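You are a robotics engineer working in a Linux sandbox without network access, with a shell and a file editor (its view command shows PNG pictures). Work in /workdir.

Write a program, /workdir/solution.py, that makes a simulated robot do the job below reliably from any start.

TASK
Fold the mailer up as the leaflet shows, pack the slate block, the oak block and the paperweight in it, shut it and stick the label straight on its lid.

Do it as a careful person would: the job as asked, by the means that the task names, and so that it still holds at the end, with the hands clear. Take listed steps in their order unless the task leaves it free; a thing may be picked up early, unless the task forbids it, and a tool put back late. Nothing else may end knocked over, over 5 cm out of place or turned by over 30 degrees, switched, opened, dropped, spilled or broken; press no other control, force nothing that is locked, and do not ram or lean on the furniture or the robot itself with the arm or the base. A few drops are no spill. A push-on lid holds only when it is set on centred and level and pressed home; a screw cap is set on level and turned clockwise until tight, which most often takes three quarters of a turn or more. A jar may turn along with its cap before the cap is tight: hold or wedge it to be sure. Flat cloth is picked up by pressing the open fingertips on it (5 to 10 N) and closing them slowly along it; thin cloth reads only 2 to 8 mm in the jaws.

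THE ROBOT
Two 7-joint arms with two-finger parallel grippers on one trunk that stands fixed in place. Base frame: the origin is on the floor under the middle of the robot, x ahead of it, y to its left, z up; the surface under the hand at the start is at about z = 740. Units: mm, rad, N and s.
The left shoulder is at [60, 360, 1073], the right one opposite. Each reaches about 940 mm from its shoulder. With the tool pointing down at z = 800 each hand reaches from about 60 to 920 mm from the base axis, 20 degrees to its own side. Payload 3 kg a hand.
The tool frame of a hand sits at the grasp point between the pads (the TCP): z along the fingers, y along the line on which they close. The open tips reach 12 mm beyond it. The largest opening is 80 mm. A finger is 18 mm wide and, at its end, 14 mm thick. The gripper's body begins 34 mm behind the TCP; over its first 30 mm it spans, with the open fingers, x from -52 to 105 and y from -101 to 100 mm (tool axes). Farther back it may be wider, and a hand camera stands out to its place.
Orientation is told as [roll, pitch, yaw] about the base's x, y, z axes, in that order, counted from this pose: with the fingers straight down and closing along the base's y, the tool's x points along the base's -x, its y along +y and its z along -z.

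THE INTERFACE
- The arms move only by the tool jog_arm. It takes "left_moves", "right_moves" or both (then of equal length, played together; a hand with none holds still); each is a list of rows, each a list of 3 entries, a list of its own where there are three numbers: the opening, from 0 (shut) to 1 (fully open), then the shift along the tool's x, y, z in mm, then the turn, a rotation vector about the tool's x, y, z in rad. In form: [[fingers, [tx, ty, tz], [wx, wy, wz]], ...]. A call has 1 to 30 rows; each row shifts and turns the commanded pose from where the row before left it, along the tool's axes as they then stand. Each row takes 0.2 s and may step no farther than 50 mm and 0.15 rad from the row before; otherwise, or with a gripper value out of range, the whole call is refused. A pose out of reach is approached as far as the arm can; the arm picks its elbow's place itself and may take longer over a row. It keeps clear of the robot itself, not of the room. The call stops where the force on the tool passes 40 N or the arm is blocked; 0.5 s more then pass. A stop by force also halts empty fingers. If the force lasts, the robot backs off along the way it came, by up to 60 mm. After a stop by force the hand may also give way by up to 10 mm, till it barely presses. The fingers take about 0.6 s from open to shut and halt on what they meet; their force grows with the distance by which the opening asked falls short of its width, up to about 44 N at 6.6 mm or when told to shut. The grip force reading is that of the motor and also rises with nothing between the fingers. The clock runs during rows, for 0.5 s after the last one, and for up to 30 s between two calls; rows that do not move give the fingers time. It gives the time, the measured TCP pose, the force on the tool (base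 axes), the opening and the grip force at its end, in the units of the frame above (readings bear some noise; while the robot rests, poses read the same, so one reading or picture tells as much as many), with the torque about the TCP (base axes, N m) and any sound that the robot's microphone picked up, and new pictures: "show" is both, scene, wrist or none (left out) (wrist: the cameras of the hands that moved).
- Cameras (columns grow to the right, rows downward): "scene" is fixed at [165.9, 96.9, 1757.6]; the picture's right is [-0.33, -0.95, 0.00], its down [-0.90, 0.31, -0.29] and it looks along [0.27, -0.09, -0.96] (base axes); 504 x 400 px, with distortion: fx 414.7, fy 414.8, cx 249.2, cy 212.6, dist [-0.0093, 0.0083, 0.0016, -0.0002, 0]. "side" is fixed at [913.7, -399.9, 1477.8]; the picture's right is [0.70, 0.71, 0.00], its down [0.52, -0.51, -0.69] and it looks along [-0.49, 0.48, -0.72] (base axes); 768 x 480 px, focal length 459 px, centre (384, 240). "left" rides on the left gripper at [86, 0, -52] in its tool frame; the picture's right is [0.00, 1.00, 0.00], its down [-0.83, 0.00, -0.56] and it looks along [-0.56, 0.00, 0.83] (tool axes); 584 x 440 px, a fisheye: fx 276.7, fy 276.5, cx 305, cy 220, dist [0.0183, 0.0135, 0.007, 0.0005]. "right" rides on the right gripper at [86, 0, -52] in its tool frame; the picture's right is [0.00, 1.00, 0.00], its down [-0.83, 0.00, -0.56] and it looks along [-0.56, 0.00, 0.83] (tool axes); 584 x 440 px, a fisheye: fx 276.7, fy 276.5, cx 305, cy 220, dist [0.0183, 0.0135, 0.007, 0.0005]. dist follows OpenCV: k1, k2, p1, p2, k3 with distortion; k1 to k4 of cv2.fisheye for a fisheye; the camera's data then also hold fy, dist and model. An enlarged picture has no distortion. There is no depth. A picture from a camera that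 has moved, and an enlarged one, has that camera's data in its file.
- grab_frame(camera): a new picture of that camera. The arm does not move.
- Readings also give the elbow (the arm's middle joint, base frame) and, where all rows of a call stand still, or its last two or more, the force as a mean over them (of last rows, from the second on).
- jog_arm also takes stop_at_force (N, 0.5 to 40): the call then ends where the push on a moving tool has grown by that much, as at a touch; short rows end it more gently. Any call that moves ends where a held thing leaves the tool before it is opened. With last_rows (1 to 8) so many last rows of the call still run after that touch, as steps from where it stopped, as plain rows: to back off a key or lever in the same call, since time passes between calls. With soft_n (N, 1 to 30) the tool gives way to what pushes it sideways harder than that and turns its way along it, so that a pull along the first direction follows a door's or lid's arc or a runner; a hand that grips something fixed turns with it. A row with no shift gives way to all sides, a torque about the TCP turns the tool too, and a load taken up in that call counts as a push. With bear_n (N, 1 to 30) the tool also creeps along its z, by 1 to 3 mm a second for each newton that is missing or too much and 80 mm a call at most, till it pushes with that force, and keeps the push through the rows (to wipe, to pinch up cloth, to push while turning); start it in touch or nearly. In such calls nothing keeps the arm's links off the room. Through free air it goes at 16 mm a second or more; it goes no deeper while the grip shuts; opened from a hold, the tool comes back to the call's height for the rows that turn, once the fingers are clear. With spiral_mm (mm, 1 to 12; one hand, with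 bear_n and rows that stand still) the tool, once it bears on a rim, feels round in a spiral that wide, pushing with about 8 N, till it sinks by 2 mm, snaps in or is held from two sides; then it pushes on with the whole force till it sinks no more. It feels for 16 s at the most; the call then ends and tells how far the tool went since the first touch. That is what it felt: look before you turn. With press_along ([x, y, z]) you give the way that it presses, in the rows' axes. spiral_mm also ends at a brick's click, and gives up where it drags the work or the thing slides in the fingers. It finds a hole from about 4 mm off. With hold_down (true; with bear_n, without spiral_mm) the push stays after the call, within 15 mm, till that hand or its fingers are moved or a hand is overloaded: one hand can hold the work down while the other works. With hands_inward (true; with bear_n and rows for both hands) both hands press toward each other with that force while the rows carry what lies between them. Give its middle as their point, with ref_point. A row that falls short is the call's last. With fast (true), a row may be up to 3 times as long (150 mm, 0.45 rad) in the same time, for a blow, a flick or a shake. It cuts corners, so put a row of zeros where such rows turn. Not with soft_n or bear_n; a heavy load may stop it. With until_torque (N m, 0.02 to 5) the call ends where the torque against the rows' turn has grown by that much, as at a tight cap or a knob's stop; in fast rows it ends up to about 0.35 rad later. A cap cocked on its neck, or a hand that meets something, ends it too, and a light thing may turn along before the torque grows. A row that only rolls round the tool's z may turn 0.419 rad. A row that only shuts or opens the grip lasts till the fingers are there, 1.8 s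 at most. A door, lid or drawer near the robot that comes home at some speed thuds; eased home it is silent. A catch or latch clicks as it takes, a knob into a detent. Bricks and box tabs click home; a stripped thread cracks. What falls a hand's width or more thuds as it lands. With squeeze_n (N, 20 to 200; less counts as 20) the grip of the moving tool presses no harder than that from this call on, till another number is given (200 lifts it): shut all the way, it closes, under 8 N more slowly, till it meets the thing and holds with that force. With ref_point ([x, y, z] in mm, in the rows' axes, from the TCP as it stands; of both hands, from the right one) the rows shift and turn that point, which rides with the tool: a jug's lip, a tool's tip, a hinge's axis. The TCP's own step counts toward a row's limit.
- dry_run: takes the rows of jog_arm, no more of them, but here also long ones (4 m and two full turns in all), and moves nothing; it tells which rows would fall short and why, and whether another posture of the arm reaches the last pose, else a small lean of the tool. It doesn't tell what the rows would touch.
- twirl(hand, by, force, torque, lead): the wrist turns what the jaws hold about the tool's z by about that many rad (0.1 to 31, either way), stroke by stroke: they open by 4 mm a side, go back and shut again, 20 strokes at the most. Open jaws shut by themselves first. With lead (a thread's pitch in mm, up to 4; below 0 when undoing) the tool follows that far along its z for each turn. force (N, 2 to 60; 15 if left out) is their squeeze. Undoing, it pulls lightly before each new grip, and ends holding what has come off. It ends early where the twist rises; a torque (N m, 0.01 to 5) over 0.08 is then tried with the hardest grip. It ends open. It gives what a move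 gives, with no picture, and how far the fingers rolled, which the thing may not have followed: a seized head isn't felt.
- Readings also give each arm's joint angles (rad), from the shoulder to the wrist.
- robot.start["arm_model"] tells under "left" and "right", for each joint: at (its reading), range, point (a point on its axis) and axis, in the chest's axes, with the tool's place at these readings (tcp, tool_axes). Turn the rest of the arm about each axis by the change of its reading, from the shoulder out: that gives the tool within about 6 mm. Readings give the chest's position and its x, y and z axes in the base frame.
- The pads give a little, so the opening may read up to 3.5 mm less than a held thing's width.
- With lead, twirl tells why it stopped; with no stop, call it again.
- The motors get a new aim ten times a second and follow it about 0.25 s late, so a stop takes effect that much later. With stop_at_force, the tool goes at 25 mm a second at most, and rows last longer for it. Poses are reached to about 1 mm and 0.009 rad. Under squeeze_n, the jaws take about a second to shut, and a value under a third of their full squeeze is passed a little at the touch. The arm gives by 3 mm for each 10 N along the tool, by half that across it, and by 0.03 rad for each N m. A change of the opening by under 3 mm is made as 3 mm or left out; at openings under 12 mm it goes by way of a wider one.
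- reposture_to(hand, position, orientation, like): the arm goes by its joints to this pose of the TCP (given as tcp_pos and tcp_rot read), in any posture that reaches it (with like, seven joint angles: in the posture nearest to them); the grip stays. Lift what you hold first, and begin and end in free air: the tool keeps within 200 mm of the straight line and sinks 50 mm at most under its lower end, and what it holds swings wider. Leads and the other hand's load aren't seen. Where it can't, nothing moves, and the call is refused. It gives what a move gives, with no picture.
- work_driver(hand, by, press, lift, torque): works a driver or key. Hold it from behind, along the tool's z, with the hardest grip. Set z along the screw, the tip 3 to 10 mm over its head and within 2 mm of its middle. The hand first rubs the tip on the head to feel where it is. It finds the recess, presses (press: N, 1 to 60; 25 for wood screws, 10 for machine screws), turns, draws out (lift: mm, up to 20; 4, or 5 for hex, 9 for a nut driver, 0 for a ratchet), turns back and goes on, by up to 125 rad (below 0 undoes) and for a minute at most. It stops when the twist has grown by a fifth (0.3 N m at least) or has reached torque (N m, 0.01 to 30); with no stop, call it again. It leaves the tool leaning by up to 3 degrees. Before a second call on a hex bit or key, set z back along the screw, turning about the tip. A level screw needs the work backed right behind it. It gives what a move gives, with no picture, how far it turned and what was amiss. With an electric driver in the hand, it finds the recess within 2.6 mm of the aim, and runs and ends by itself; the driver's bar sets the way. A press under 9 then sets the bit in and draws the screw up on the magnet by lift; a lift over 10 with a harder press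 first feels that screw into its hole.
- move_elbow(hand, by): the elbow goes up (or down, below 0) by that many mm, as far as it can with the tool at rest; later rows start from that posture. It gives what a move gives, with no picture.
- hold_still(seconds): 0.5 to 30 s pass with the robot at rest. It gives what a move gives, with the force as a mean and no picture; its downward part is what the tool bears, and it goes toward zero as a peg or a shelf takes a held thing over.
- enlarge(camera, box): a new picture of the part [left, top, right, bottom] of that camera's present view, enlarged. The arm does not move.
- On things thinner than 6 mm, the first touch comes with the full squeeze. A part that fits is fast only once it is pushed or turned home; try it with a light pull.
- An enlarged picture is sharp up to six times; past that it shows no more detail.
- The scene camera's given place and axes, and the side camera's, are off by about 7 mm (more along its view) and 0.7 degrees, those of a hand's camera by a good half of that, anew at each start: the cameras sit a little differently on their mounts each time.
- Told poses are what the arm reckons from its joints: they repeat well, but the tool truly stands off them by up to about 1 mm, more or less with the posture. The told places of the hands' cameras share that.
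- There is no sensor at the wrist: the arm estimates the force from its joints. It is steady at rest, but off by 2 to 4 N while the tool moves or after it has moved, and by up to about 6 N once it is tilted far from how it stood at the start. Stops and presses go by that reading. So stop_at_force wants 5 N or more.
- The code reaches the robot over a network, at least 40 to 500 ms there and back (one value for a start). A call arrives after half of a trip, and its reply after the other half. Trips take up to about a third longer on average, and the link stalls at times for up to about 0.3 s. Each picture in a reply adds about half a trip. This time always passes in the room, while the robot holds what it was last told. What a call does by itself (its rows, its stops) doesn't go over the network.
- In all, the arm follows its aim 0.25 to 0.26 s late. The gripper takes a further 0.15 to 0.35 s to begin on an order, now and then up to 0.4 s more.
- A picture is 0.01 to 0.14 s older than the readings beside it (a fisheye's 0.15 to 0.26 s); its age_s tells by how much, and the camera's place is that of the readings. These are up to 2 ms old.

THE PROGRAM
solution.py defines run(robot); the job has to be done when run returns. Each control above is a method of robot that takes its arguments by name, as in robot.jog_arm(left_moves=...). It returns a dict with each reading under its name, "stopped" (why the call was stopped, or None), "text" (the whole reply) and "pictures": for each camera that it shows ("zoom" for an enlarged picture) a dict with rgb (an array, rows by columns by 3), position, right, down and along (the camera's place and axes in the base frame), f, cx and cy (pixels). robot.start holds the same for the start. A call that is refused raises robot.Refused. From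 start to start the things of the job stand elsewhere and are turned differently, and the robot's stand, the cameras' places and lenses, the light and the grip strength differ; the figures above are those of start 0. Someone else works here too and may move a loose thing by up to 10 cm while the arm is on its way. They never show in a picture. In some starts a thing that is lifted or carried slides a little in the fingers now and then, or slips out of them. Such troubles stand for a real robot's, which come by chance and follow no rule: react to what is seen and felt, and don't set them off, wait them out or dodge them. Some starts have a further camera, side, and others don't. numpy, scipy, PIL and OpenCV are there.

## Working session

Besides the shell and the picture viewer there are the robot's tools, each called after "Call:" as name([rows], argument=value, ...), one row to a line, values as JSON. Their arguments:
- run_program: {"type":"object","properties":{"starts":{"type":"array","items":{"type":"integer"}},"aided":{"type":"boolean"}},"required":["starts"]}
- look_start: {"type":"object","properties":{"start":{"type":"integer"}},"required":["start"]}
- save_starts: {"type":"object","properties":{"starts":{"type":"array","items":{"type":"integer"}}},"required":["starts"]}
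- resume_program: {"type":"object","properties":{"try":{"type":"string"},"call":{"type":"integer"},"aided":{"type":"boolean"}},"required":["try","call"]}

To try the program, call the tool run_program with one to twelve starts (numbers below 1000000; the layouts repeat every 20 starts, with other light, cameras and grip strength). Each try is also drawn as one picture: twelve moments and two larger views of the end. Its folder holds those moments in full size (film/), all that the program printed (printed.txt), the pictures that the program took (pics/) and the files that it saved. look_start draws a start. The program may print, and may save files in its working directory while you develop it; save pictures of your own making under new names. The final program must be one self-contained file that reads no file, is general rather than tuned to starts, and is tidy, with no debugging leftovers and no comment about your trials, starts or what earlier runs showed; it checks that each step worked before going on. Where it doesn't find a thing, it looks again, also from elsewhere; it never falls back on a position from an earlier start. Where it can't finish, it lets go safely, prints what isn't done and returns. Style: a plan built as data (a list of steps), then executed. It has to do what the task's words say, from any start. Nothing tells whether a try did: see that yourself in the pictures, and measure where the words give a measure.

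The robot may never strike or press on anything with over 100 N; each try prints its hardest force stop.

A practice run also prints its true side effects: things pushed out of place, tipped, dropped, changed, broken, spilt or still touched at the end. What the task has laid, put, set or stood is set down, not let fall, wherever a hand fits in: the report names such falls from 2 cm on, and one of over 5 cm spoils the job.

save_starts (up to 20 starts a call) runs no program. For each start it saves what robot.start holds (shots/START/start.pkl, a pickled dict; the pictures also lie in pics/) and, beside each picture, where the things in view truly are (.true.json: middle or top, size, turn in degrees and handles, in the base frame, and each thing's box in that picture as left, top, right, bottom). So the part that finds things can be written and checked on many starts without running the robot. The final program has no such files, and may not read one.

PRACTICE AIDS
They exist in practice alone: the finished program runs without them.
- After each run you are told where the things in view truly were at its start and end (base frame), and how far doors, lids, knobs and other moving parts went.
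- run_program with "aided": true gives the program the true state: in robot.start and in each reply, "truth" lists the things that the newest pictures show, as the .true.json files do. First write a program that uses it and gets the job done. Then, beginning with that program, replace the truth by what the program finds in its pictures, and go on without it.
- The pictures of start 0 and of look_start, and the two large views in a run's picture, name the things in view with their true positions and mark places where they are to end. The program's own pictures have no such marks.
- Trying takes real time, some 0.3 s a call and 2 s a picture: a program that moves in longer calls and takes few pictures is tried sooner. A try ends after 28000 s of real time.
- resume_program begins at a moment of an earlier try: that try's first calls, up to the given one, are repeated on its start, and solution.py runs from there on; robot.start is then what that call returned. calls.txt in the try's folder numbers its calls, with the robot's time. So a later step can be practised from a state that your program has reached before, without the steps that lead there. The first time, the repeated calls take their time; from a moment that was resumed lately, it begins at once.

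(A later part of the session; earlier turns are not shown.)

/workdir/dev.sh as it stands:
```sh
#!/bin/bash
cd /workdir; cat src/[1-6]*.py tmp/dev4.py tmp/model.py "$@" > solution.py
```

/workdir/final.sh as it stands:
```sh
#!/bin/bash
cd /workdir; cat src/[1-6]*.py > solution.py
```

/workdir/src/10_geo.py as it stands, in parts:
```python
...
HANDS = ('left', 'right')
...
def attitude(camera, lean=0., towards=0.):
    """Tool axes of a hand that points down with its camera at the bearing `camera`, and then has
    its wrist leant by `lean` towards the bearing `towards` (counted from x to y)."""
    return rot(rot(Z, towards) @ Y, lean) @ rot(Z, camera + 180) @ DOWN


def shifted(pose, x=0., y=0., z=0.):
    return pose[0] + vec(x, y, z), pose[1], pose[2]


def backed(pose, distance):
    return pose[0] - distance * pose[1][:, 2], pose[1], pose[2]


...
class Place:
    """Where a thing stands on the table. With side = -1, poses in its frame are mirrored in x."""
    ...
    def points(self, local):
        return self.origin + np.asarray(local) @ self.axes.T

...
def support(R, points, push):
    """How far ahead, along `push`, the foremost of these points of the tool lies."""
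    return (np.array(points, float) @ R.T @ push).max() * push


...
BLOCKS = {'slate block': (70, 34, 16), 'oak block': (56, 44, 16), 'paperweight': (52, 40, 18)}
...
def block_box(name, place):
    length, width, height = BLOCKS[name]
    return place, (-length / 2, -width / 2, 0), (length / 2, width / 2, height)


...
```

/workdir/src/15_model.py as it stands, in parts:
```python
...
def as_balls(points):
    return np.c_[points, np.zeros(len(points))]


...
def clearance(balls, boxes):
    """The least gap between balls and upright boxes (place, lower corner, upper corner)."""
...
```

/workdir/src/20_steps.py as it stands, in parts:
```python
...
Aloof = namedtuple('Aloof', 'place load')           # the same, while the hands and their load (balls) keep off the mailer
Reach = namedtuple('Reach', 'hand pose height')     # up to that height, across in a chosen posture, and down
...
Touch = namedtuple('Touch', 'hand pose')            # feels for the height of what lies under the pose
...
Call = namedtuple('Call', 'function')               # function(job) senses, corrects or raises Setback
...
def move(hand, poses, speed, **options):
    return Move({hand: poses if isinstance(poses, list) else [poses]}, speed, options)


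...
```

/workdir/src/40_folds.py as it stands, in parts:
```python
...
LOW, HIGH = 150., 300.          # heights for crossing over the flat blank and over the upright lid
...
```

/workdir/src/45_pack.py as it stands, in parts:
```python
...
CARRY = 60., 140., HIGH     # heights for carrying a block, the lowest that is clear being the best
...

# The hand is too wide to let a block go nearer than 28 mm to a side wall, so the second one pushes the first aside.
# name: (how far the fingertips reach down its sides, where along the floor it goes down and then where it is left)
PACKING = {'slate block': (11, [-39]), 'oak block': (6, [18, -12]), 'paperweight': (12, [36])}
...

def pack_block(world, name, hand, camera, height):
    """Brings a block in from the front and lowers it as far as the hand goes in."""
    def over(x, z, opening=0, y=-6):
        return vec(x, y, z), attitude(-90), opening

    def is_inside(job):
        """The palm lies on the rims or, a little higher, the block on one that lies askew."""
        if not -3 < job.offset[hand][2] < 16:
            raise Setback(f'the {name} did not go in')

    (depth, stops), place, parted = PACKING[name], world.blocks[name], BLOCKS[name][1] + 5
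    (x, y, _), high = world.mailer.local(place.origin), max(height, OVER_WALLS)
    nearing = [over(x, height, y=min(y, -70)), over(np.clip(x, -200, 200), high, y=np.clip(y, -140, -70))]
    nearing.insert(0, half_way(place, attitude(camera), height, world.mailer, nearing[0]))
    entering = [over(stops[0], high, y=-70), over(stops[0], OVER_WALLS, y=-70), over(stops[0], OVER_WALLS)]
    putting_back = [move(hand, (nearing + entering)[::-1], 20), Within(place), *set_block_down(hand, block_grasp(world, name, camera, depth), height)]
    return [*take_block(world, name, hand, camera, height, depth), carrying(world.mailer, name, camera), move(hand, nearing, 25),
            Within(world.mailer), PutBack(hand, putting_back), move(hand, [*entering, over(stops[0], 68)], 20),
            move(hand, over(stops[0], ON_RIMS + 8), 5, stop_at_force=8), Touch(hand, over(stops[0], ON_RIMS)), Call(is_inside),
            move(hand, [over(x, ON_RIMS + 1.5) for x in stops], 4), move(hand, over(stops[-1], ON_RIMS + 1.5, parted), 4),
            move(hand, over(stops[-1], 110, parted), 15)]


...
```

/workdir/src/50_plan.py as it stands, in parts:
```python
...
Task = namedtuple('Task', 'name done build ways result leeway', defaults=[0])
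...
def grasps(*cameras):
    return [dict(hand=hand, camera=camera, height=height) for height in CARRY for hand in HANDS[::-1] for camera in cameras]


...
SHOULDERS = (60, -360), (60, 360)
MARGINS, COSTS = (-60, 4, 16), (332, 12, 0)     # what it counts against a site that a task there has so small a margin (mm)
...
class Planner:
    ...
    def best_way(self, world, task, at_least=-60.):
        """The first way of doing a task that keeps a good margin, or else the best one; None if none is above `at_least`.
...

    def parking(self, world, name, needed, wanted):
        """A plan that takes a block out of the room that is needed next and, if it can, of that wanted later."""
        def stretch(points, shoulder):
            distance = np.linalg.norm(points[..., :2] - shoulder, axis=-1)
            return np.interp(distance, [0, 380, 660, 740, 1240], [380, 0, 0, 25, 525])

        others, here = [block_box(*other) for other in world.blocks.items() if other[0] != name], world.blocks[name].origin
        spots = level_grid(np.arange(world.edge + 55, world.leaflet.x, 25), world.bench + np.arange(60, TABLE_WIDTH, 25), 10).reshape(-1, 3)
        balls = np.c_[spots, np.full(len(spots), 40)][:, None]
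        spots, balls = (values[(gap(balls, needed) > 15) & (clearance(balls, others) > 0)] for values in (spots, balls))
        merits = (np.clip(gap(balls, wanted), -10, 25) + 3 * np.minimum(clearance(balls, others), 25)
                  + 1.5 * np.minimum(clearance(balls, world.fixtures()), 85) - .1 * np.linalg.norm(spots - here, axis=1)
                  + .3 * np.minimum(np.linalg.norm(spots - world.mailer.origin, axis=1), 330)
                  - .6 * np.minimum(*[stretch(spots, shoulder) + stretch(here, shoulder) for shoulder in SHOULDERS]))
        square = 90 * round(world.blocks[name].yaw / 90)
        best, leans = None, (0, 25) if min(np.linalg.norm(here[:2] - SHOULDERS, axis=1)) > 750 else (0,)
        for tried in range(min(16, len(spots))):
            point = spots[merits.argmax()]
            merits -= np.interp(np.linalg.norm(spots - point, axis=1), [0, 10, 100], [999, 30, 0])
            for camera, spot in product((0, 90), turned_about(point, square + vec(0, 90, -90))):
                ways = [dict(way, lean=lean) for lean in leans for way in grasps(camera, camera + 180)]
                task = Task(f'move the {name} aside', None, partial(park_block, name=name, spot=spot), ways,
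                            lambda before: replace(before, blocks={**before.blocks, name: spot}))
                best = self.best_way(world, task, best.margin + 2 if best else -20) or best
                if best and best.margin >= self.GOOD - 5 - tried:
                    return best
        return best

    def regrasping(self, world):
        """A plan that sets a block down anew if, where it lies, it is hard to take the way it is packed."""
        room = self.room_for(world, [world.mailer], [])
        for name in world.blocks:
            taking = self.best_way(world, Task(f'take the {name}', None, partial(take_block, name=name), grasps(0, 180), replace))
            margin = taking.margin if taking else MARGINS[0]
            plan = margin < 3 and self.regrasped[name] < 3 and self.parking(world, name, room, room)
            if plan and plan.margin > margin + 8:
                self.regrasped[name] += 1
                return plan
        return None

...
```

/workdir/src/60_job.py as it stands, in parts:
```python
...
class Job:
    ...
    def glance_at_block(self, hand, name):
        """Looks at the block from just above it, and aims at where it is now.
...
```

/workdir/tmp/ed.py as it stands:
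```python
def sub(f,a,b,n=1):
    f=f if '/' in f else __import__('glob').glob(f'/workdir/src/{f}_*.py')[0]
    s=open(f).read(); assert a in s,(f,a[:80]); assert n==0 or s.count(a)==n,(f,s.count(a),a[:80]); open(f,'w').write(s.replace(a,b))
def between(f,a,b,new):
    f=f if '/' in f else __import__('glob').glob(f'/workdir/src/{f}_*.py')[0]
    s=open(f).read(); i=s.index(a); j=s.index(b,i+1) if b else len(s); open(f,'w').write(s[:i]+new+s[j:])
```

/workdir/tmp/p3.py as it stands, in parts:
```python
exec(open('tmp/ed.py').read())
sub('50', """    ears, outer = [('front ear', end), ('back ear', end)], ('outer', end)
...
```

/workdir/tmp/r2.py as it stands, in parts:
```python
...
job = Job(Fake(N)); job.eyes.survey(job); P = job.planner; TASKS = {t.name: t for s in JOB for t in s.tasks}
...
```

```bash
cd /workdir; cat > tmp/p_shove.py <<'EOF'
exec(open('tmp/ed.py').read())
sub('45', '''def pack_block(world, name, hand, camera, height):''', '''def shove_block(world, name, hand, camera, lean, push):
    """Pushes a block along one of its axes with the shut fingertips, which need less room and reach than a grasp."""
    R, tips = attitude(camera, lean, camera + 180), list(product((-9, 9), (-14, 14), (-4, 12)))
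    start = -(abs(push) @ BLOCKS[name] / 2 + 8) * push - support(R, tips, push) - support(R, tips, -Z), R, 0
    end = shifted(start, *(SHOVE + 8) * push)
    return [Aloof(world.blocks[name], ()), Reach(hand, backed(start, 125), HIGH), Call(lambda job: job.glance_at_block(hand, name)),
            move(hand, [shifted(start, z=45), shifted(start, z=24)], 20), Touch(hand, start),
            move(hand, [shifted(start, z=3), shifted(end, z=3)], 4), move(hand, backed(shifted(end, *-12 * push), -0), 4)][:-1] + []


def pack_block(world, name, hand, camera, height):''')
sub('45', '''            move(hand, [shifted(start, z=3), shifted(end, z=3)], 4), move(hand, backed(shifted(end, *-12 * push), -0), 4)][:-1] + []
''', '''            move(hand, [shifted(start, z=3), shifted(end, z=3), shifted(end, *4 * Z - 8 * push)], 4), move(hand, shifted(end, *45 * Z - 8 * push), 15)]
''')
sub('45', '''
# The hand is too wide''', '''SHOVE = 60.                 # how far a block is pushed that cannot be grasped where it lies

# The hand is too wide''')
sub('50', '''    def parking(self, world, name, needed, wanted):''', '''    def best_margin(self, world, title, build, ways):
        plan = self.best_way(world, Task(title, None, build, ways, replace))
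        return plan.margin if plan else MARGINS[0]

    def shoving(self, world, name, leans):
        """A plan that shoves a block to where it can be lifted, if that is hard where it lies."""
        def ease(state):
            ways = [dict(hand=hand, camera=camera, lean=lean) for lean in leans for hand in HANDS for camera in range(0, 360, 90)]
            return self.best_margin(state, f'lift the {name}', partial(take_block, name=name, height=CARRY[0]), ways)

        place, best, at_present = world.blocks[name], None, ease(world)
        others = [block_box(*other) for other in world.blocks.items() if other[0] != name]
        ways = [dict(hand=hand, camera=camera, lean=lean) for lean in (0, 15, 30) for hand in HANDS for camera in range(0, 360, 30)]
        for push in (X, Y, -X, -Y) if at_present < 0 else ():
            lane = place.points(np.linspace(-(abs(push) @ BLOCKS[name] / 2 + 25) * push, SHOVE * push, 6))
            after = replace(world, blocks={**world.blocks, name: Place(*lane[-1, :2], place.yaw)})
            if lane[-1, 0] > world.edge + 50 and clearance(as_balls(lane), others) > 18 and ease(after) > 8:
                task = Task(f'shove the {name}', None, partial(shove_block, name=name, push=push), ways, lambda before: after)
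                best = self.best_way(world, task, best.margin + 2 if best else max(at_present + 8, -10)) or best
        return best

    def parking(self, world, name, needed, wanted):''')
sub('50', '''        best, leans = None, (0, 25) if min(np.linalg.norm(here[:2] - SHOULDERS, axis=1)) > 750 else (0,)
        for tried in range(min(16, len(spots))):''', '''        leans = (0, 25) if min(np.linalg.norm(here[:2] - SHOULDERS, axis=1)) > 750 else (0,)
        best = self.shoving(world, name, leans)
        for tried in range(0 if best else min(16, len(spots))):''')
sub('50', '''            taking = self.best_way(world, Task(f'take the {name}', None, partial(take_block, name=name), grasps(0, 180), replace))
            margin = taking.margin if taking else MARGINS[0]
            plan = margin < 3 and self.regrasped[name] < 3 and self.parking(world, name, room, room)''', '''            margin = self.best_margin(world, f'take the {name}', partial(take_block, name=name), grasps(0, 180))
            plan = margin < 3 and self.regrasped[name] < 4 and self.parking(world, name, room, room)''')
EOF
python3 tmp/p_shove.py; ./final.sh; export OMP_NUM_THREADS=1; sed -n 1,200p tmp/fake3.py | head -70; timeout 300 python3 tmp/r2.py 113_start258 411 18 "
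t=time.time(); p=P.next_plan(W, JOB[-1]); print(p and (p.name,p.way,p.margin, {n:pl(q) for n,q in p.outcome.blocks.items()}), time.time()-t)"
```

```text
"""kinematic stand-in for checks of planning: python3 tmp/fake3.py layouts..."""
import sys, glob, os
sys.path.insert(0, '/workdir'); os.chdir('/workdir/tmp')
import vis0
exec(''.join(open(f).read() for f in sorted(glob.glob('/workdir/src/[1-6]*.py'))) + open('/workdir/tmp/dev4.py').read().replace("pickle.dump(dict(world","(dict(world").replace(", open(f'w{CALLS[0]}.pkl', 'wb'))",')') + open('/workdir/tmp/model.py').read() + open('/workdir/tmp/layouts.py').read())
class Fake:
    class Refused(Exception): pass
    def __init__(s, n):
        s.start = vis0.load(n); s.r = dict(s.start); s.K = {h: Linkage(s.start, h) for h in HANDS}; s.r['text'] = ''; s.r['stopped'] = None
    def put(s, h, q, p, R):
        s.r[h + '_joint angles'] = q; s.r[h + '_tcp_pos'] = p; s.r[h + '_tcp_rot'] = Rotation.from_matrix(R @ DOWN).as_euler('xyz')
    def jog_arm(s, **kw):
        s.r['stopped'] = None
        for h in HANDS:
            p, R = vec(*s.r[h + '_tcp_pos']), Rotation.from_euler('xyz', s.r[h + '_tcp_rot']).as_matrix() @ DOWN; q = vec(*s.r[h + '_joint angles'])
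            for o, d, w in kw.get(h + '_moves', []):
                assert np.linalg.norm(d) <= 50 and np.linalg.norm(w) <= .15
                p = p + R @ d; R = R @ Rotation.from_rotvec(w).as_matrix(); q = s.K[h].follow(q[None], p, R)[0][0]; s.r['t'] += .2 / sum(k.endswith('moves') for k in kw)
            s.put(h, q, p, R)
        s.r['t'] += .7; return dict(s.r)
    def reposture_to(s, hand, position, orientation, like):
        s.r['stopped'] = None; s.r['t'] += 3
        s.put(hand, vec(*like), vec(*position), Rotation.from_euler('xyz', orientation).as_matrix() @ DOWN); return dict(s.r)
    def hold_still(s, seconds): s.r['t'] += seconds; return dict(s.r)
def world_of(n):
    T = vis0.truth(n)
    return World(place_of(T['mailer']), dict.fromkeys(HINGES, 0.), {b: place_of(T[b]) for b in BLOCKS}, place_of(T['label']), EDGE[n], BENCH.get(n, -355), Place(*LEAF[n], lean=27))
class Eyes:
    def __init__(s, *a): s.errors = 0
    def survey(s, job): job.world = world_of(N); job.go_to_lookouts(job.world); return job.world
    def look(s, job, likely, other): return likely
Arms.call = _call; THINGS = type('D', (dict,), {'update': lambda *a: 0})(); LOUD[0] = True
Job.call = lambda s, f: None
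Job.press = lambda s, *a: None
Job.touch = lambda s, h, p: s.move({h: [p]}, 5)
if __name__ == '__main__':
    for N in map(int, sys.argv[1:]):
        LOG = open(f'/workdir/tmp/fake_{N}.log', 'w'); print('--- layout', N); run(Fake(N))
mailer (505,91,-75) edge 400.0 bench -305.0 leaflet (936,140,-108) feeder (645,381,-83) {'slate block': '(850,-242,100)', 'oak block': '(655,-170,0)', 'paperweight': '(755,-195,-180)'}
0 t=12 (505,91,-75) [F=89 B=89 rI=90 lI=90] > shove the slate block  r,240,30 m=-7 (221r 4s)
('shove the slate block', "{'hand': 'right', 'camera': 240, 'lean': 30}", np.float64(-6.956594223302034), {'slate block': '(791,-252,100)', 'oak block': '(655,-170,0)', 'paperweight': '(755,-195,-180)'}) 4.51764702796936
```

```bash
cd /workdir; export OMP_NUM_THREADS=1; timeout 300 python3 tmp/r2.py 113_start258 411 18 "
name='slate block'
for push in (X,Y,-X,-Y):
    print(push, W.blocks[name].axes@push)
    res=[]
    for lean in (0,15,30):
      for camera in range(0,360,30):
        t=Task('s',None,partial(shove_block,name=name,push=push),[],replace); way=dict(hand='right',camera=camera,lean=lean)
        res.append((_rehearse(P,W,t,way,-40).margin,camera,lean))
    for m,camera,lean in sorted(res)[::-1][:3]:
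        why(W,t,dict(hand='right',camera=camera,lean=lean))
"
```

```text
mailer (505,91,-75) edge 400.0 bench -305.0 leaflet (936,140,-108) feeder (645,381,-83) {'slate block': '(850,-242,100)', 'oak block': '(655,-170,0)', 'paperweight': '(755,-195,-180)'}
[1. 0. 0.] [-0.2  1.   0. ]
s ['right', 210, 30] m=-31 boxes [677, -31, -23, 28, 449, 363, 547] cloud 999 arm 44
s ['right', 120, 15] m=-999 boxes [715, -49, -41, 57, 468, 363, 547] cloud 999 arm -999
s ['right', 210, 15] m=-49 boxes [719, -49, -41, 39, 486, 363, 547] cloud 999 arm 25
[0. 1. 0.] [-1.  -0.2  0. ]
s ['right', 240, 30] m=-7 boxes [681, -7, 3, 28, 450, 363, 547] cloud 999 arm 43
s ['right', 240, 15] m=-15 boxes [699, -13, -5, 29, 476, 363, 547] cloud 999 arm -15
s ['right', 270, 15] m=-29 boxes [720, -29, -21, 51, 477, 363, 547] cloud 999 arm 21
[-1. -0. -0.] [ 0.2 -1.   0. ]
s ['right', 210, 15] m=-5 boxes [645, 1, 9, -5, 429, 363, 547] cloud 999 arm 28
s ['right', 240, 30] m=-8 boxes [627, -8, 0, 16, 392, 363, 547] cloud 999 arm 33
s ['right', 210, 30] m=-8 boxes [577, 21, 29, -8, 378, 363, 547] cloud 999 arm 48
[-0. -1. -0.] [1.  0.2 0. ]
s ['right', 210, 30] m=19 boxes [646, 19, 27, 25, 438, 363, 547] cloud 999 arm 29
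s ['right', 210, 15] m=-9 boxes [711, 1, 9, 36, 486, 363, 547] cloud 999 arm -9
s ['right', 240, 30] m=-10 boxes [696, -10, 4, 37, 454, 363, 547] cloud 999 arm 47
```

```bash
cd /workdir; export OMP_NUM_THREADS=1; timeout 300 python3 tmp/r2.py 113_start258 411 18 "
name='slate block'
for push in (X,Y):
    print(push, W.blocks[name].axes@push)
    t=Task('s',None,partial(shove_block,name=name,push=push),[],replace)
    for lean in (22,30):
      for camera in (150,165,180,195,210,225):
        why(W,t,dict(hand='right',camera=camera,lean=lean))
"; timeout 300 python3 tmp/r2.py 112_start227 476 7 "
t=time.time(); p=P.next_plan(W, JOB[-1]); print(p and (p.name,p.way,p.margin, {n:pl(q) for n,q in p.outcome.blocks.items()}), time.time()-t)"
```

```text
mailer (505,91,-75) edge 400.0 bench -305.0 leaflet (936,140,-108) feeder (645,381,-83) {'slate block': '(850,-242,100)', 'oak block': '(655,-170,0)', 'paperweight': '(755,-195,-180)'}
[1. 0. 0.] [-0.2  1.   0. ]
s ['right', 150, 22] m=-999 boxes [685, -40, -44, 40, 477, 363, 547] cloud 999 arm -999
s ['right', 165, 22] m=-999 boxes [677, -40, -45, 51, 466, 363, 547] cloud 999 arm -999
s ['right', 180, 22] m=-999 boxes [675, -40, -41, 44, 459, 363, 547] cloud 999 arm -999
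s ['right', 195, 22] m=-40 boxes [686, -40, -40, 37, 466, 363, 547] cloud 999 arm 16
s ['right', 210, 22] m=-40 boxes [701, -40, -33, 33, 477, 363, 547] cloud 999 arm 41
s ['right', 225, 22] m=-49 boxes [707, -49, -41, 36, 468, 363, 547] cloud 999 arm 31
s ['right', 150, 30] m=-999 boxes [656, -32, -32, 16, 450, 363, 547] cloud 999 arm -999
s ['right', 165, 30] m=-999 boxes [647, -32, -32, 34, 433, 363, 547] cloud 999 arm -999
s ['right', 180, 30] m=-999 boxes [645, -32, -28, 34, 425, 363, 547] cloud 999 arm -999
s ['right', 195, 30] m=-32 boxes [658, -32, -28, 29, 433, 363, 547] cloud 999 arm 28
s ['right', 210, 30] m=-31 boxes [677, -31, -23, 28, 449, 363, 547] cloud 999 arm 44
s ['right', 225, 30] m=-45 boxes [700, -45, -37, 34, 459, 363, 547] cloud 999 arm 36
[0. 1. 0.] [-1.  -0.2  0. ]
s ['right', 150, 22] m=-999 boxes [643, 1, 9, 4, 463, 363, 547] cloud 999 arm -999
s ['right', 165, 22] m=-999 boxes [635, -2, 6, 7, 472, 363, 547] cloud 999 arm -999
s ['right', 180, 22] m=-999 boxes [637, -2, 6, -2, 473, 363, 547] cloud 999 arm -999
s ['right', 195, 22] m=-999 boxes [648, 3, 11, 1, 475, 363, 547] cloud 999 arm -999
s ['right', 210, 22] m=-185 boxes [667, 12, 20, 11, 467, 363, 547] cloud 999 arm -185
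s ['right', 225, 22] m=2 boxes [681, 5, 16, 22, 462, 363, 547] cloud 999 arm 2
s ['right', 150, 30] m=-999 boxes [599, 14, 22, -23, 438, 363, 547] cloud 999 arm -999
s ['right', 165, 30] m=-999 boxes [589, 11, 19, -19, 441, 363, 547] cloud 999 arm -999
s ['right', 180, 30] m=-999 boxes [592, 11, 19, -25, 430, 363, 547] cloud 999 arm -999
s ['right', 195, 30] m=-999 boxes [606, 15, 23, -9, 434, 363, 547] cloud 999 arm -999
s ['right', 210, 30] m=-198 boxes [631, 22, 30, 6, 440, 363, 547] cloud 999 arm -198
s ['right', 225, 30] m=10 boxes [665, 10, 22, 19, 439, 363, 547] cloud 999 arm 18
mailer (556,71,-78) edge 450.0 bench -355.0 leaflet (992,210,-102) feeder (755,389,-102) {'paperweight': '(874,-294,0)'}
None 143.1499502658844
```

```bash
cd /workdir; export OMP_NUM_THREADS=1; python3 - <<'EOF'
exec(open('tmp/ed.py').read())
sub('50', "for lean in (0, 15, 30) for hand in HANDS for camera in range(0, 360, 30)]", "for lean in (0, 30) for hand in HANDS for camera in range(0, 360, 15)]")
EOF
timeout 300 python3 tmp/r2.py 112_start227 476 7 "
name='paperweight'
for push in (Y,-X):
    print(push, W.blocks[name].axes@push)
    res=[]
    t=Task('s',None,partial(shove_block,name=name,push=push),[],replace)
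    for lean in (15,30,38):
      for camera in range(0,360,15):
        way=dict(hand='right',camera=camera,lean=lean)
        res.append((_rehearse(P,W,t,way,-40).margin,camera,lean))
    for m,camera,lean in sorted(res)[::-1][:4]:
        why(W,t,dict(hand='right',camera=camera,lean=lean))
for x in (874,814,754):
  for y in (-294,-234):
    w=replace(W,blocks={name:Place(x,y,0)})
    print(x,y,[round(P.best_margin(w,f'l{x}{y}{lean}',partial(take_block,name=name,height=60),[dict(hand='right',camera=c,lean=lean) for c in (0,90,180,270)])) for lean in (0,25)])
"
```

```text
mailer (556,71,-78) edge 450.0 bench -355.0 leaflet (992,210,-102) feeder (755,389,-102) {'paperweight': '(874,-294,0)'}
[0. 1. 0.] [-0.  1.  0.]
s ['right', 300, 38] m=-11 boxes [628, -11, -3, 138, 423, 364, 540] cloud 999 arm 23
s ['right', 315, 38] m=-16 boxes [653, -16, 1, 142, 451, 364, 540] cloud 999 arm 43
s ['right', 315, 30] m=-21 boxes [673, -21, -9, 146, 466, 364, 540] cloud 999 arm 48
s ['right', 300, 30] m=-24 boxes [652, -24, -16, 145, 452, 364, 540] cloud 999 arm 18
[-1. -0. -0.] [-1. -0.  0.]
s ['right', 330, 38] m=9 boxes [667, 9, 17, 154, 453, 364, 540] cloud 999 arm 18
s ['right', 315, 38] m=-3 boxes [622, 29, 37, 137, 439, 364, 540] cloud 999 arm -3
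s ['right', 345, 38] m=-7 boxes [691, -7, 1, 168, 477, 364, 540] cloud 999 arm 28
s ['right', 345, 30] m=-9 boxes [698, -9, -1, 167, 486, 364, 540] cloud 999 arm 20
874 -294 [-60, -23]
874 -234 [-60, 25]
814 -294 [25, 4]
814 -234 [25, 25]
754 -294 [25, 4]
754 -234 [25, 25]
```

```bash
cd /workdir; export OMP_NUM_THREADS=1; python3 - <<'EOF'
exec(open('tmp/ed.py').read())
sub('50', "for lean in (0, 30) for hand in HANDS for camera in range(0, 360, 15)]", "for lean in (0, 28, 38) for hand in HANDS for camera in range(0, 360, 15)]")
EOF
timeout 500 python3 tmp/r2.py 112_start227 476 7 "
rng=np.random.default_rng(1)
t=time.time(); p=P.next_plan(W, JOB[-1]); print(p and (p.name,p.way,p.margin, {n:pl(q) for n,q in p.outcome.blocks.items()}), time.time()-t)
for i in range(14):
    name=list(BLOCKS)[i%3]
    w=replace(W,blocks={name:Place(rng.uniform(800,910),W.bench+rng.uniform(35,110),rng.uniform(-90,90))})
    t=time.time(); P.known.clear()
    m=P.best_margin(w,'l',partial(take_block,name=name,height=60),[dict(hand='right',camera=c,lean=lean) for c in (0,90,180,270) for lean in (0,25)])
    p=P.shoving(w,name,(0,25))
    print(name,pl(w.blocks[name]),round(m),p and (p.way,round(p.margin),pl(p.outcome.blocks[name])),round(time.time()-t))
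"
```

```text
mailer (556,71,-78) edge 450.0 bench -355.0 leaflet (992,210,-102) feeder (755,389,-102) {'paperweight': '(874,-294,0)'}
0 t=12 (556,71,-78) [F=89 B=89 rI=90 lI=90] > shove the paperweight  r,330,38 m=9 (356r 7s)
('shove the paperweight', "{'hand': 'right', 'camera': 330, 'lean': 38}", np.float64(9.212231226733081), {'paperweight': '(814,-294,0)'}) 6.601553440093994
slate block (856,-249,-64) 18 None 1
oak block (904,-297,-14) -15 None 3
paperweight (891,-289,9) -23 ("{'hand': 'right', 'camera': 300, 'lean': 38}", -3, '(882,-230,9)') 7
slate block (803,-263,7) 25 None 1
oak block (836,-261,-35) 25 None 1
paperweight (850,-310,-17) -25 ("{'hand': 'right', 'camera': 330, 'lean': 38}", 2, '(793,-292,-17)') 5
slate block (822,-300,45) 14 None 1
oak block (831,-284,87) 18 None 1
paperweight (906,-266,7) 1 None 1
slate block (830,-308,85) 15 None 1
oak block (857,-311,22) -9 None 5
paperweight (885,-274,75) 9 None 1
slate block (804,-280,-7) 25 None 1
oak block (807,-272,63) 25 None 0
```

```bash
cd /workdir; cp -r src old/src_v12; python3 tmp/mk.py 113_start258 387 "STOP='pack the paperweight'"; python3 -m py_compile solution.py; sed -n 383,392p runs/113_start258/calls.txt | cut -c1-150
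```

```text
383 734.5 s reposture_to
384 736.1 s jog_arm
385 736.2 s grab_frame
386 736.3 s grab_frame
387 736.5 s grab_frame
388 768.8 s reposture_to
389 771.1 s reposture_to
390 773.4 s reposture_to
391 775.5 s jog_arm
392 775.6 s grab_frame
```

Call:
resume_program(try="113_start258", call=387, aided=true)

```text
start 258: the program ran to its end; ended at 1068 s after 166 calls; force stops 0; side effects: none; picture: runs/114_start258/film.png
truly, at the start (base frame, mm): mailer middle [523.0, 149.0, 741.0], turned -88.0 degrees; slate block middle [814.0, -150.0, 748.0], turned -90.0 degrees; mailer inside top [527.0, 149.0, 743.0], turned -88.0 degrees; oak block middle [659.0, -68.0, 748.0], turned -178.0 degrees; paperweight middle [729.0, -253.0, 749.0], turned -1.0 degrees; label middle [647.0, 379.0, 815.0], turned -83.0 degrees; mailer left outer wall middle [518.0, 275.0, 741.0], turned to -0.0 degrees (shut 90.0, open 0.0); mailer left back ear middle [602.0, 264.0, 741.0], turned to 0.0 degrees (shut 90.0, open 0.0); mailer right inner wall middle [531.0, -51.0, 741.0], turned to -0.0 degrees (shut 90.0, open 0.0); mailer left wall top middle [517.0, 312.0, 741.0], turned to -0.0 degrees (shut 90.0, open 0.0); mailer left inner wall middle [516.0, 348.0, 741.0], turned to -0.0 degrees (shut 90.0, open 0.0); label feeder middle [687.0, 384.0, 777.0], turned -83.0 degrees; mailer right wall top middle [529.0, -15.0, 741.0], turned to -0.0 degrees (shut 90.0, open 0.0); mailer back wall middle [608.0, 152.0, 741.0], turned to -0.0 degrees (shut 90.0, open 0.0); mailer left front ear middle [435.0, 258.0, 741.0], turned to -0.0 degrees (shut 90.0, open 0.0); mailer left lid wing middle [687.0, 261.0, 741.0], turned to 0.0 degrees (shut 90.0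, open 0.0)
truly, at the end (base frame, mm): mailer middle [519.0, 111.0, 741.0], turned -90.0 degrees; slate block middle [514.0, 163.0, 751.0], turned 0.0 degrees; mailer inside top [523.0, 111.0, 743.0], turned -90.0 degrees; oak block middle [513.0, 124.0, 751.0], turned 0.0 degrees; paperweight middle [511.0, 76.0, 752.0], turned 0.0 degrees; label middle [647.0, 379.0, 815.0], turned -83.0 degrees; mailer left lid wing middle [572.0, 218.0, 858.0], turned to 0.0 degrees (shut 90.0, open 0.0); polishing cloth middle [535.0, -455.0, 861.0], its own corners [[436.0, -347.0, 861.0], [425.0, -541.0, 861.0], [622.0, -554.0, 862.0], [633.0, -360.0, 862.0]], 100% lying open; mailer tuck flap middle [573.0, 111.0, 938.0], turned to 0.9 degrees (shut 90.0, open 0.0); mailer left wall top middle [519.0, 202.0, 809.0], turned to 86.9 degrees (shut 90.0, open 0.0); mailer left front ear middle [490.0, 202.0, 774.0], turned to 89.4 degrees (shut 90.0, open 0.0); mailer left outer wall middle [519.0, 205.0, 775.0], turned to 89.6 degrees (shut 90.0, open 0.0); mailer left inner wall middle [519.0, 198.0, 776.0], turned to 92.4 degrees (shut 90.0, open 0.0); mailer lid middle [572.0, 111.0, 858.0], turned to -0.3 degrees (shut 90.0, open 0.0); mailer left back ear middle [549.0, 202.0, 774.0], turned to 89.4 degrees (shut 90.0, open 0.0); mailer front wall middle [468.0, 112.0, 775.0], turned to 89.5 degrees (shut 90.0, open 0.0)
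truly, parts that move: mailer left outer wall turns from 90 (shut) to 0 (open) degrees: -0 at the start, -1.1 to 90.5 on the way, 89.6 at the end; mailer left back ear turns from 90 (shut) to 0 (open) degrees: 0 at the start, -1.2 to 160.7 on the way, 89.4 at the end; mailer right inner wall turns from 90 (shut) to 0 (open) degrees: -0 at the start, -0 to 109.7 on the way, 88.5 at the end; mailer left wall top turns from 90 (shut) to 0 (open) degrees: -0 at the start, -0.2 to 99.1 on the way, 86.9 at the end; mailer left inner wall turns from 90 (shut) to 0 (open) degrees: -0 at the start, -0.2 to 108.7 on the way, 92.4 at the end; mailer right wall top turns from 90 (shut) to 0 (open) degrees: -0 at the start, -0.7 to 92.2 on the way, 90.9 at the end; mailer back wall turns from 90 (shut) to 0 (open) degrees: -0 at the start, -0.2 to 90 on the way, 89.4 at the end; mailer left front ear turns from 90 (shut) to 0 (open) degrees: -0 at the start, -10.4 to 160.5 on the way, 89.4 at the end
387 t=736 (505,91,-75) [F=89 B=89 rI=90 lI=90] > shove the slate block  r,225,38 m=14 (365r 7s)
402 t=769 (506,91,-75) [F=89 B=89 rI=90 lI=90] > move the paperweight aside ['(555,-195,-180)'] r,270,60.0,0 m=19 (70r 2s)
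425 t=803 (505,91,-75) [F=89 B=89 rI=90 lI=90] > slide the mailer (520,110,-90) 1,l m=25 (1371r 71s)
439 t=850 (520,111,-90) [F=89 B=89 rI=90 lI=90] > pack the slate block  r,0,140.0 m=7 (47r 6s)
   SETBACK look 6: the slate block is not to be seen
   SETBACK look 7: the slate block is not to be seen
475 t=919 (520,112,-90) [F=89 B=89 rI=90 lI=90] > pack the oak block  r,0,60.0 m=14 (44r 7s)
   SETBACK look 10: the oak block is not to be seen
   SETBACK look 11: the oak block is not to be seen
513 t=994 (520,112,-90) [F=89 B=89 rI=90 lI=90] > pack the paperweight  r,0,60.0 m=15 (30r 6s)
   SETBACK look 14: the paperweight is not to be seen
   SETBACK look 15: the paperweight is not to be seen
```

```bash
cd /workdir; sed -n 1,251p src/35_eyes.py
```

```text
# ================================================================ finding the things

def table_edge(views, xs, ys, axis):
    """Where, along x or y, the dark gap beside the table gives way to its top."""
    steps = []
    for view in views:
        pale = np.moveaxis(view.where_free(np.clip(view.pallor, -.55, -.15), level_grid(xs, ys, 0)), axis, 0)
        steps.append(pale[4:] - pale[:-4])
    steps = np.hstack(steps)
    seen = np.isfinite(steps).sum(1)
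    strength = np.nansum(steps, 1) / np.maximum(seen, .5 * seen.max())
    return (xs, ys)[axis][2 + np.argmax(np.convolve(strength, (1, 2, 1), 'same'))]


def table_edges(views):
    """The near edge and the right one, which the bench hides from the right hand."""
    edge = table_edge([view for view in views if view.camera != 'left'], np.arange(130, 560, 5.), np.arange(-240, 500, 10.), 0)
    return edge, table_edge([view for view in views if view.camera != 'right'], np.arange(edge + 30, edge + 450, 10.), np.arange(-430, -170, 5.), 1)


def find_leaflet(views, edge):
    """By its two rows of five green drawings, with white paper above and below each."""
    marks = np.array([(x, 0, z + beside) for beside in (0, -52, 62) for x in range(-160, 161, 80) for z in (58, 190)])
    grid = level_grid(np.arange(edge + 400, edge + 760, 8.), np.arange(-200, 400, 10.), 0).reshape(-1, 3)
    maps = [cv2.GaussianBlur(np.clip(view.greenness, -.15, .3), (0, 0), view.focal[0] / 120) for view in views]
    results = []
    for yaw in range(-120, -59, 3):
        points = grid[:, None] + marks @ Place(0, 0, yaw, lean=LEAFLET_LEAN).axes.T
        green = np.array([view.where_free(image, points) for view, image in zip(views, maps)]).reshape(len(views), -1, 3, 10)
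        scores = np.nansum(green[:, :, 0] - green[:, :, 1:].max(2), (0, 2))
        results.append((scores.max(), Place(*grid[scores.argmax(), :2], yaw, lean=LEAFLET_LEAN)))
    return best_of(results)[1]


def blobs(views, world, clue, z, size, count):
    """The middles of the clearest patches of about that size on the table."""
    grid = level_grid(np.arange(world.edge + (-60 if clue == 'green' else 10), world.leaflet.x + 100, 5.), world.bench + np.arange(10, TABLE_WIDTH, 5.), z)
    maps = np.array([view.where_free(view.clues[clue].likely, grid) for view in views])
    likely, middles = np.float32(np.nansum(maps, 0) / (np.isfinite(maps).sum(0) + .3)), []
    inner, outer = (cv2.blur(likely, (side // 5,) * 2, borderType=cv2.BORDER_CONSTANT) for side in (size, 3 * size))
    score = inner - .7 * outer
    while len(middles) < count and score.max() > .1:
        distance = np.linalg.norm(grid - grid.reshape(-1, 3)[score.argmax()], axis=2)
        middles.append(np.average(grid[distance < size], 0, likely[distance < size]))
        score[distance < 1.1 * size] = 0
    return middles


def turned_about(spot, yaws, middle=(0, 0, 0)):
    """Places, turned in these ways, that put the `middle` of a thing on the spot."""
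    return [Place(*(spot - rot(Z, yaw) @ middle)[:2], yaw) for yaw in yaws]


def rigid_fit(shape, match, views, places, step):
    """How sure it is that the shape lies near one of these places, and just where."""
    state = climb(match, max(map(state_of, places), key=match), {0: step, 1: step, 2: 10})[1]
    state = shape.fit(views, state, state, vec(5, 5, 10), (step, 3))
    return shape.sureness(views, state), Place(*state)


def block_near(views, name, places):
    shape = BLOCK_SHAPES[name]
    fits = [rigid_fit(shape, shape.matcher(views), views, places, 6)]
    if name != 'slate block':
        fits.append(rigid_fit(shape, shape.matcher(views), views, [Place(fits[0][1].x, fits[0][1].y, fits[0][1].yaw + 90)], 6))
    return best_of(fits)


def speckle(views, place):
    """How strong the pattern on a block's top is: the paperweight has a white one, the oak block hardly any."""
    top = place.points([(x, y, 17) for x in range(-16, 17, 2) for y in range(-12, 13, 2)])
    seen = sorted([(view.pixel_size(place.origin), view.where_free(view.pattern, top).mean()) for view in views])
    return np.mean([strength for _, strength in seen if np.isfinite(strength)][:2] or 0)


def find_blocks(views, world, hints, packed):
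    """The places of those blocks that are seen on the table: near the places hinted at for each or, unless it seems packed, elsewhere."""
    def is_new(sureness, place):
        return (sureness > SURE and place.x > world.edge + 8 and place.y > world.bench + 10 and not world.is_in_mailer(place)
                and clearance(as_balls([place.origin]), world.fixtures()) > -1 and all(place.distance(other) > 30 for other in found.values()))

    found = {}
    for name, places in hints.items():
        unmoved = [(BLOCK_SHAPES[name].sureness(views, state_of(place)) + .15, place) for place in places]
        sureness, place = best_of([*unmoved, block_near(views, name, places)])
        if is_new(sureness, place) and min(map(place.distance, places)) < 25:
            found[name] = place
    for name in [name for name in reversed(hints) if name not in found and name not in packed]:
        spots = blobs(views, world, BLOCK_SHAPES[name].clue, 10, 40, 5)
        fits = [fit for fit in (block_near(views, name, turned_about(spot, range(0, 180, 20))) for spot in spots) if is_new(*fit)]
        if fits:
            found[name] = best_of([(sureness + 2 * (name == 'paperweight') * speckle(views, place), place) for sureness, place in fits])[1]
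    return {name: found[name] for name in hints if name in found}


def find_feeder(views, world):
    """It is nearly square, so it is the label that tells which way it faces."""
    body, label = FEEDER.matcher(views), LABEL.matcher(views)
    fits = [rigid_fit(FEEDER, lambda state: body(state) + 2 * label(state), views, turned_about(spot, range(0, 360, 15), (0, 41, 0)), 12)
            for spot in blobs(views, world, 'black', 45, 110, 4)]
    fits = [(sureness + LABEL.sureness(views, state_of(place)), place) for sureness, place in fits if sureness > SURE]
    if not fits:
        raise Setback('the label feeder is not to be seen')
    return best_of(fits)[1]


def search_mailer(views, world, turn):
    """Likely states anywhere on the table, with the folds of this world and turned from it by up to `turn`."""
    match, middle = MAILER.matcher(views), MAILER.points(state_of(BASE, world.angles)).mean(0) - TABLE * Z
    states = [state_of(place, world.angles) for spot in blobs(views, world, 'green', middle[2], 250, 1)
              for place in turned_about(spot, world.mailer.yaw + np.arange(-turn, turn, 15), middle)]
    return sorted(states, key=match)[-6:]


def find_mailer(views, likely, other):
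    """The mailer's state. Its folds stay as in the likely world unless the pictures clearly show otherwise."""
    def merit(state):
        return match(state) - np.interp(abs(state - expected)[3:], [0, 30, 130], [0, 450, 750]).sum()

    def placed(states):
        return best_of([climb(merit, state, {0: 12, 1: 12, 2: 5}) for state in states])[1]

    def refolded(state, indices, angles):
        state = state.copy()
        state[indices] = angles
        return state

    def refined(states, loose):
        state = placed(states)
        for _ in range(2):
            for indices, rests in resting_folds():
                if any(loose[index - 3] for index in indices):
                    state = max([refolded(state, indices, angles) for angles in (state[indices], expected[indices], *rests)], key=merit)
            state = placed([state])
        state = MAILER.fit(views, state, state, np.r_[10, 10, 5, np.where(loose, 3, .5)])
        return MAILER.sureness(views, state), state

    match, expected = MAILER.matcher(views), state_of(likely.mailer, likely.angles)
    guesses = np.unique([state_of(a.mailer, b.angles) for a, b in product((likely, other), repeat=2)], axis=0)
    sureness, state = refined(guesses, [abs(likely.angles[hinge] - other.angles[hinge]) > 8 or hinge in ('back', 'lid', 'tuck')
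                                        and not likely.is_fast(hinge) for hinge in HINGES])
    if sureness < .8:
        anew = refined([state, *search_mailer(views, likely, 60), *search_mailer(views, other, 60)], [True] * len(HINGES))
        sureness, state = best_of([(sureness, state), (anew[0] - .1, anew[1])])
    if sureness < .55:
        raise Setback('the mailer is not to be seen standing on the table')
    angles = dict(zip(HINGES, state[3:]))
    for world, hinge in product((other, likely), HINGES):      # the last few degrees of a square fold hide within the outline
        if 80 < world.angles[hinge] < angles[hinge] + 14 and (hinge != 'back' or likely.latched):
            angles[hinge] = world.angles[hinge]
    return Place(*state[:3]), angles


def covered_floor(views, mailer):
    """How much of the floor is hidden by what lies on it (mm²)."""
    floor, view = mailer.points([(x, y, 19) for x in range(-78, 79, 2) for y in range(-36, 37, 2)]), next(v for v in views if v.camera == 'scene')
    return 4 * np.nansum(1 - view.where_free(view.clues['green'].likely, floor))


def label_on_lid(views, mailer):
    """The label's place, if it is seen on the lid."""
    places = [Place(*mailer.points((x, y, 0))[:2], mailer.yaw) for x in range(-45, 46, 15) for y in (-6, 6)]
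    sureness, place = rigid_fit(LID_LABEL, LID_LABEL.matcher(views), views, places, 3)
    return place if sureness > SURE and (abs(mailer.local(place.origin)[:2]) < (70, 30)).all() else None


def interpret(views, likely, other, strict):
    """The world that these pictures show. Unless `strict`, a block that was last handled may be hidden where it should be."""
    views = without(views, (LEAFLET, likely.leaflet))
    feeder = find_feeder(views, likely) if likely.feeder is NOWHERE else likely.feeder
    views = without(views, (FEEDER, feeder))
    hints = {name: [world.blocks[name] for world in (likely, other) if name in world.blocks] for name in BLOCKS}
    hints = {name: places for name, places in hints.items() if places}
    mailer, angles = find_mailer(without(views, *[(BLOCK_SHAPES[name], place) for name in hints for place in hints[name]]), likely, other)
    world = replace(likely, feeder=feeder, mailer=mailer, angles=angles, filled=covered_floor(views, mailer))
    packed = [name for name, places in hints.items() if len(places) == 1 and world.filled > likely.filled + 400]
    world.blocks = find_blocks(views, world, hints, packed)
    for name, places in hints.items():
        if name in world.blocks or name in packed:
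            continue
        if places[0] is NOWHERE or strict and likely.blocks.get(name) is not other.blocks.get(name):
            raise Setback(f'the {name} is not to be seen')
        if name in likely.blocks:
            world.blocks[name] = places[0]
    if likely.label or other.label:
        world.label = label_on_lid(views, mailer)
    return world


SURE, NOWHERE = .5, Place(-2000, 0, 0)


class Eyes:
    """Takes pictures, and tells from them how things stand."""

    def __init__(self, arms, linkages):
        self.arms, self.linkages = arms, linkages
        self.errors = {camera: np.zeros(6) for camera in CAMERAS}

    def views(self, cameras=CAMERAS):
        balls, views = {hand: self.linkages[hand].balls(joints[None])[0] for hand, joints in self.arms.joints().items()}, []
        for camera in cameras:
            self.arms.call('grab_frame', camera=camera)
            views.append(View(camera, self.arms.last['pictures'][camera], np.vstack([balls[hand] for hand in HANDS if hand != camera]),
                              self.arms.width(camera) if camera in HANDS else 0, self.errors[camera]))
        return views

    def bare_table(self, views):
        """A world of the table, the leaflet and the flat blank."""
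        edge, bench = table_edges(views)
        world = World(BASE, dict.fromkeys(HINGES, 0.), {}, NOWHERE, edge, bench, find_leaflet(views, edge))
        views = without(views, (LEAFLET, world.leaflet))
        match, states = MAILER.matcher(views), search_mailer(views, world, 180)
        if not states:
            raise Setback('the mailer is not to be seen')
        return replace(world, mailer=Place(*best_of([climb(match, state, {0: 30, 1: 30, 2: 8}) for state in states])[1][:3]))

    def calibrate(self, views, world):
        """Finds how the cameras truly sit from their pictures of the flat blank."""
        blank, state = without(views, (LEAFLET, world.leaflet)), state_of(world.mailer, world.angles)
        state = MAILER.fit(blank, state, state, np.r_[50, 50, 20, np.full(len(HINGES), .1)], (20, 12, 6, 3), self.errors)
        for view in views:
            view.correct(self.errors[view.camera])
        edge, bench = table_edges(views[-3:])
        return replace(world, mailer=Place(*state[:3]), edge=edge, bench=bench)

    def survey(self, job):
        """Looks from several sides, and again if the blank was moved meanwhile."""
        for _ in range(3):
            views = self.views()
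            world = self.bare_table(views)
            for roll in (-75, 75, 0):
                job.go_to_lookouts(world, roll)
                views += self.views(HANDS if roll else CAMERAS)
            world = self.calibrate(views, self.bare_table(views[-3:]))
            if MAILER.sureness(views[:3], state_of(world.mailer, world.angles)) > .75:
                break
        world = replace(world, blocks=dict.fromkeys(BLOCKS, NOWHERE))
        return self.look(job, world, world, views)

    def look(self, job, likely, other, views=None):
        """The world as it is now, which may be like either of these. Looks from other sides for what it misses."""
        views = views or self.views()
        for roll in (-75, 75):
            try:
                return interpret(views, likely, other, strict=True)
            except Setback:
                job.go_to_lookouts(likely, roll)
                views = self.views() + views
        return interpret(views, likely, other, strict=False)
```

View /workdir/runs/114_start258/film.png

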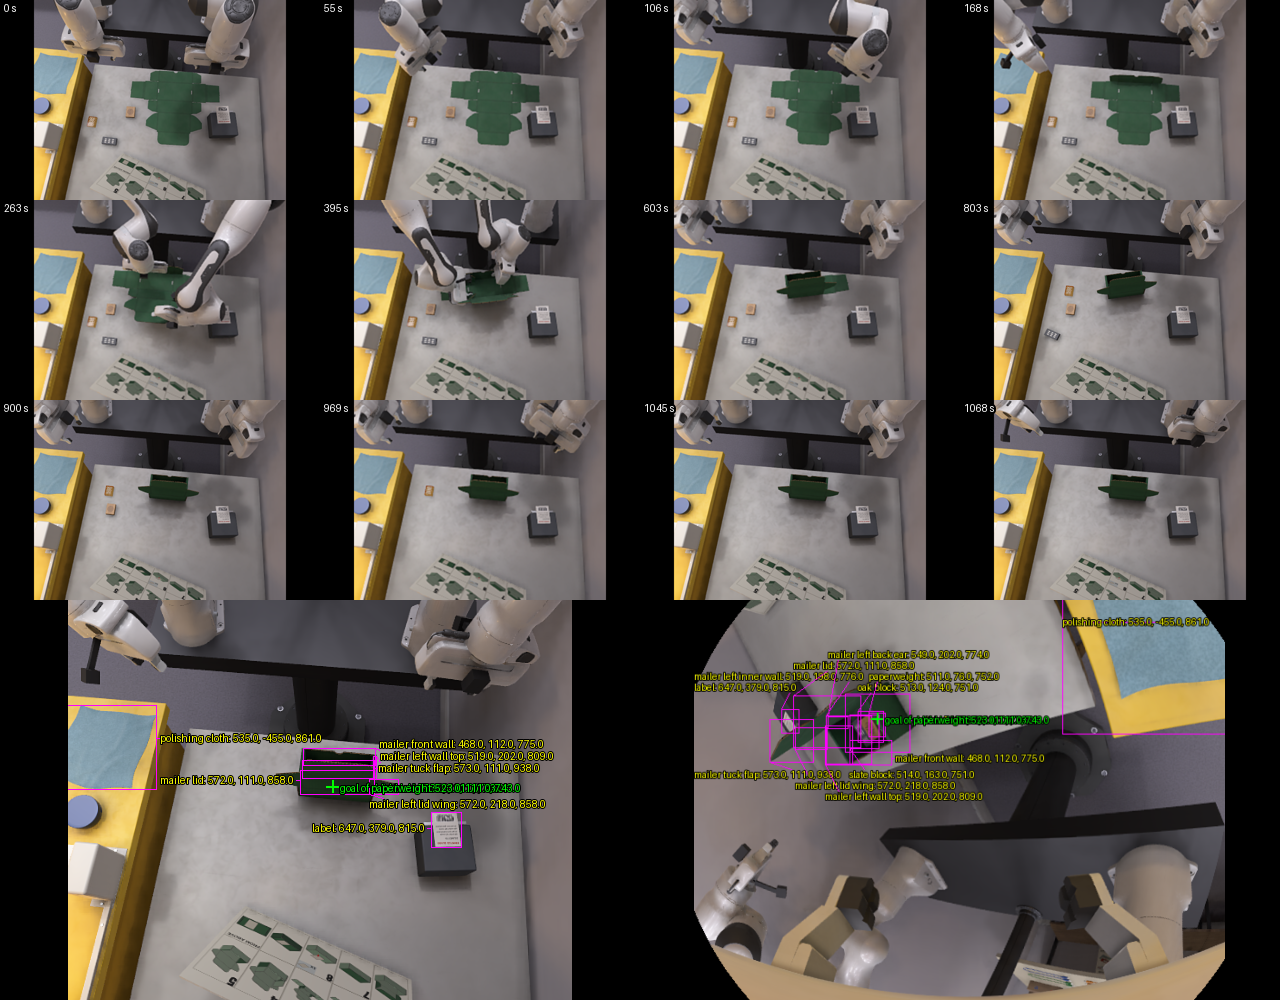

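```bash
cd /workdir; ./final.sh; python3 -m py_compile solution.py && echo ok; grep -n "pickle\|open(\|truth\|print(" solution.py; cp solution.py old/solution_v12.py
```

```text
ok
2203:        print(f'Stopped: {setback}. Not done:', ', '.join(task.name for _, task in job.undone()))
```

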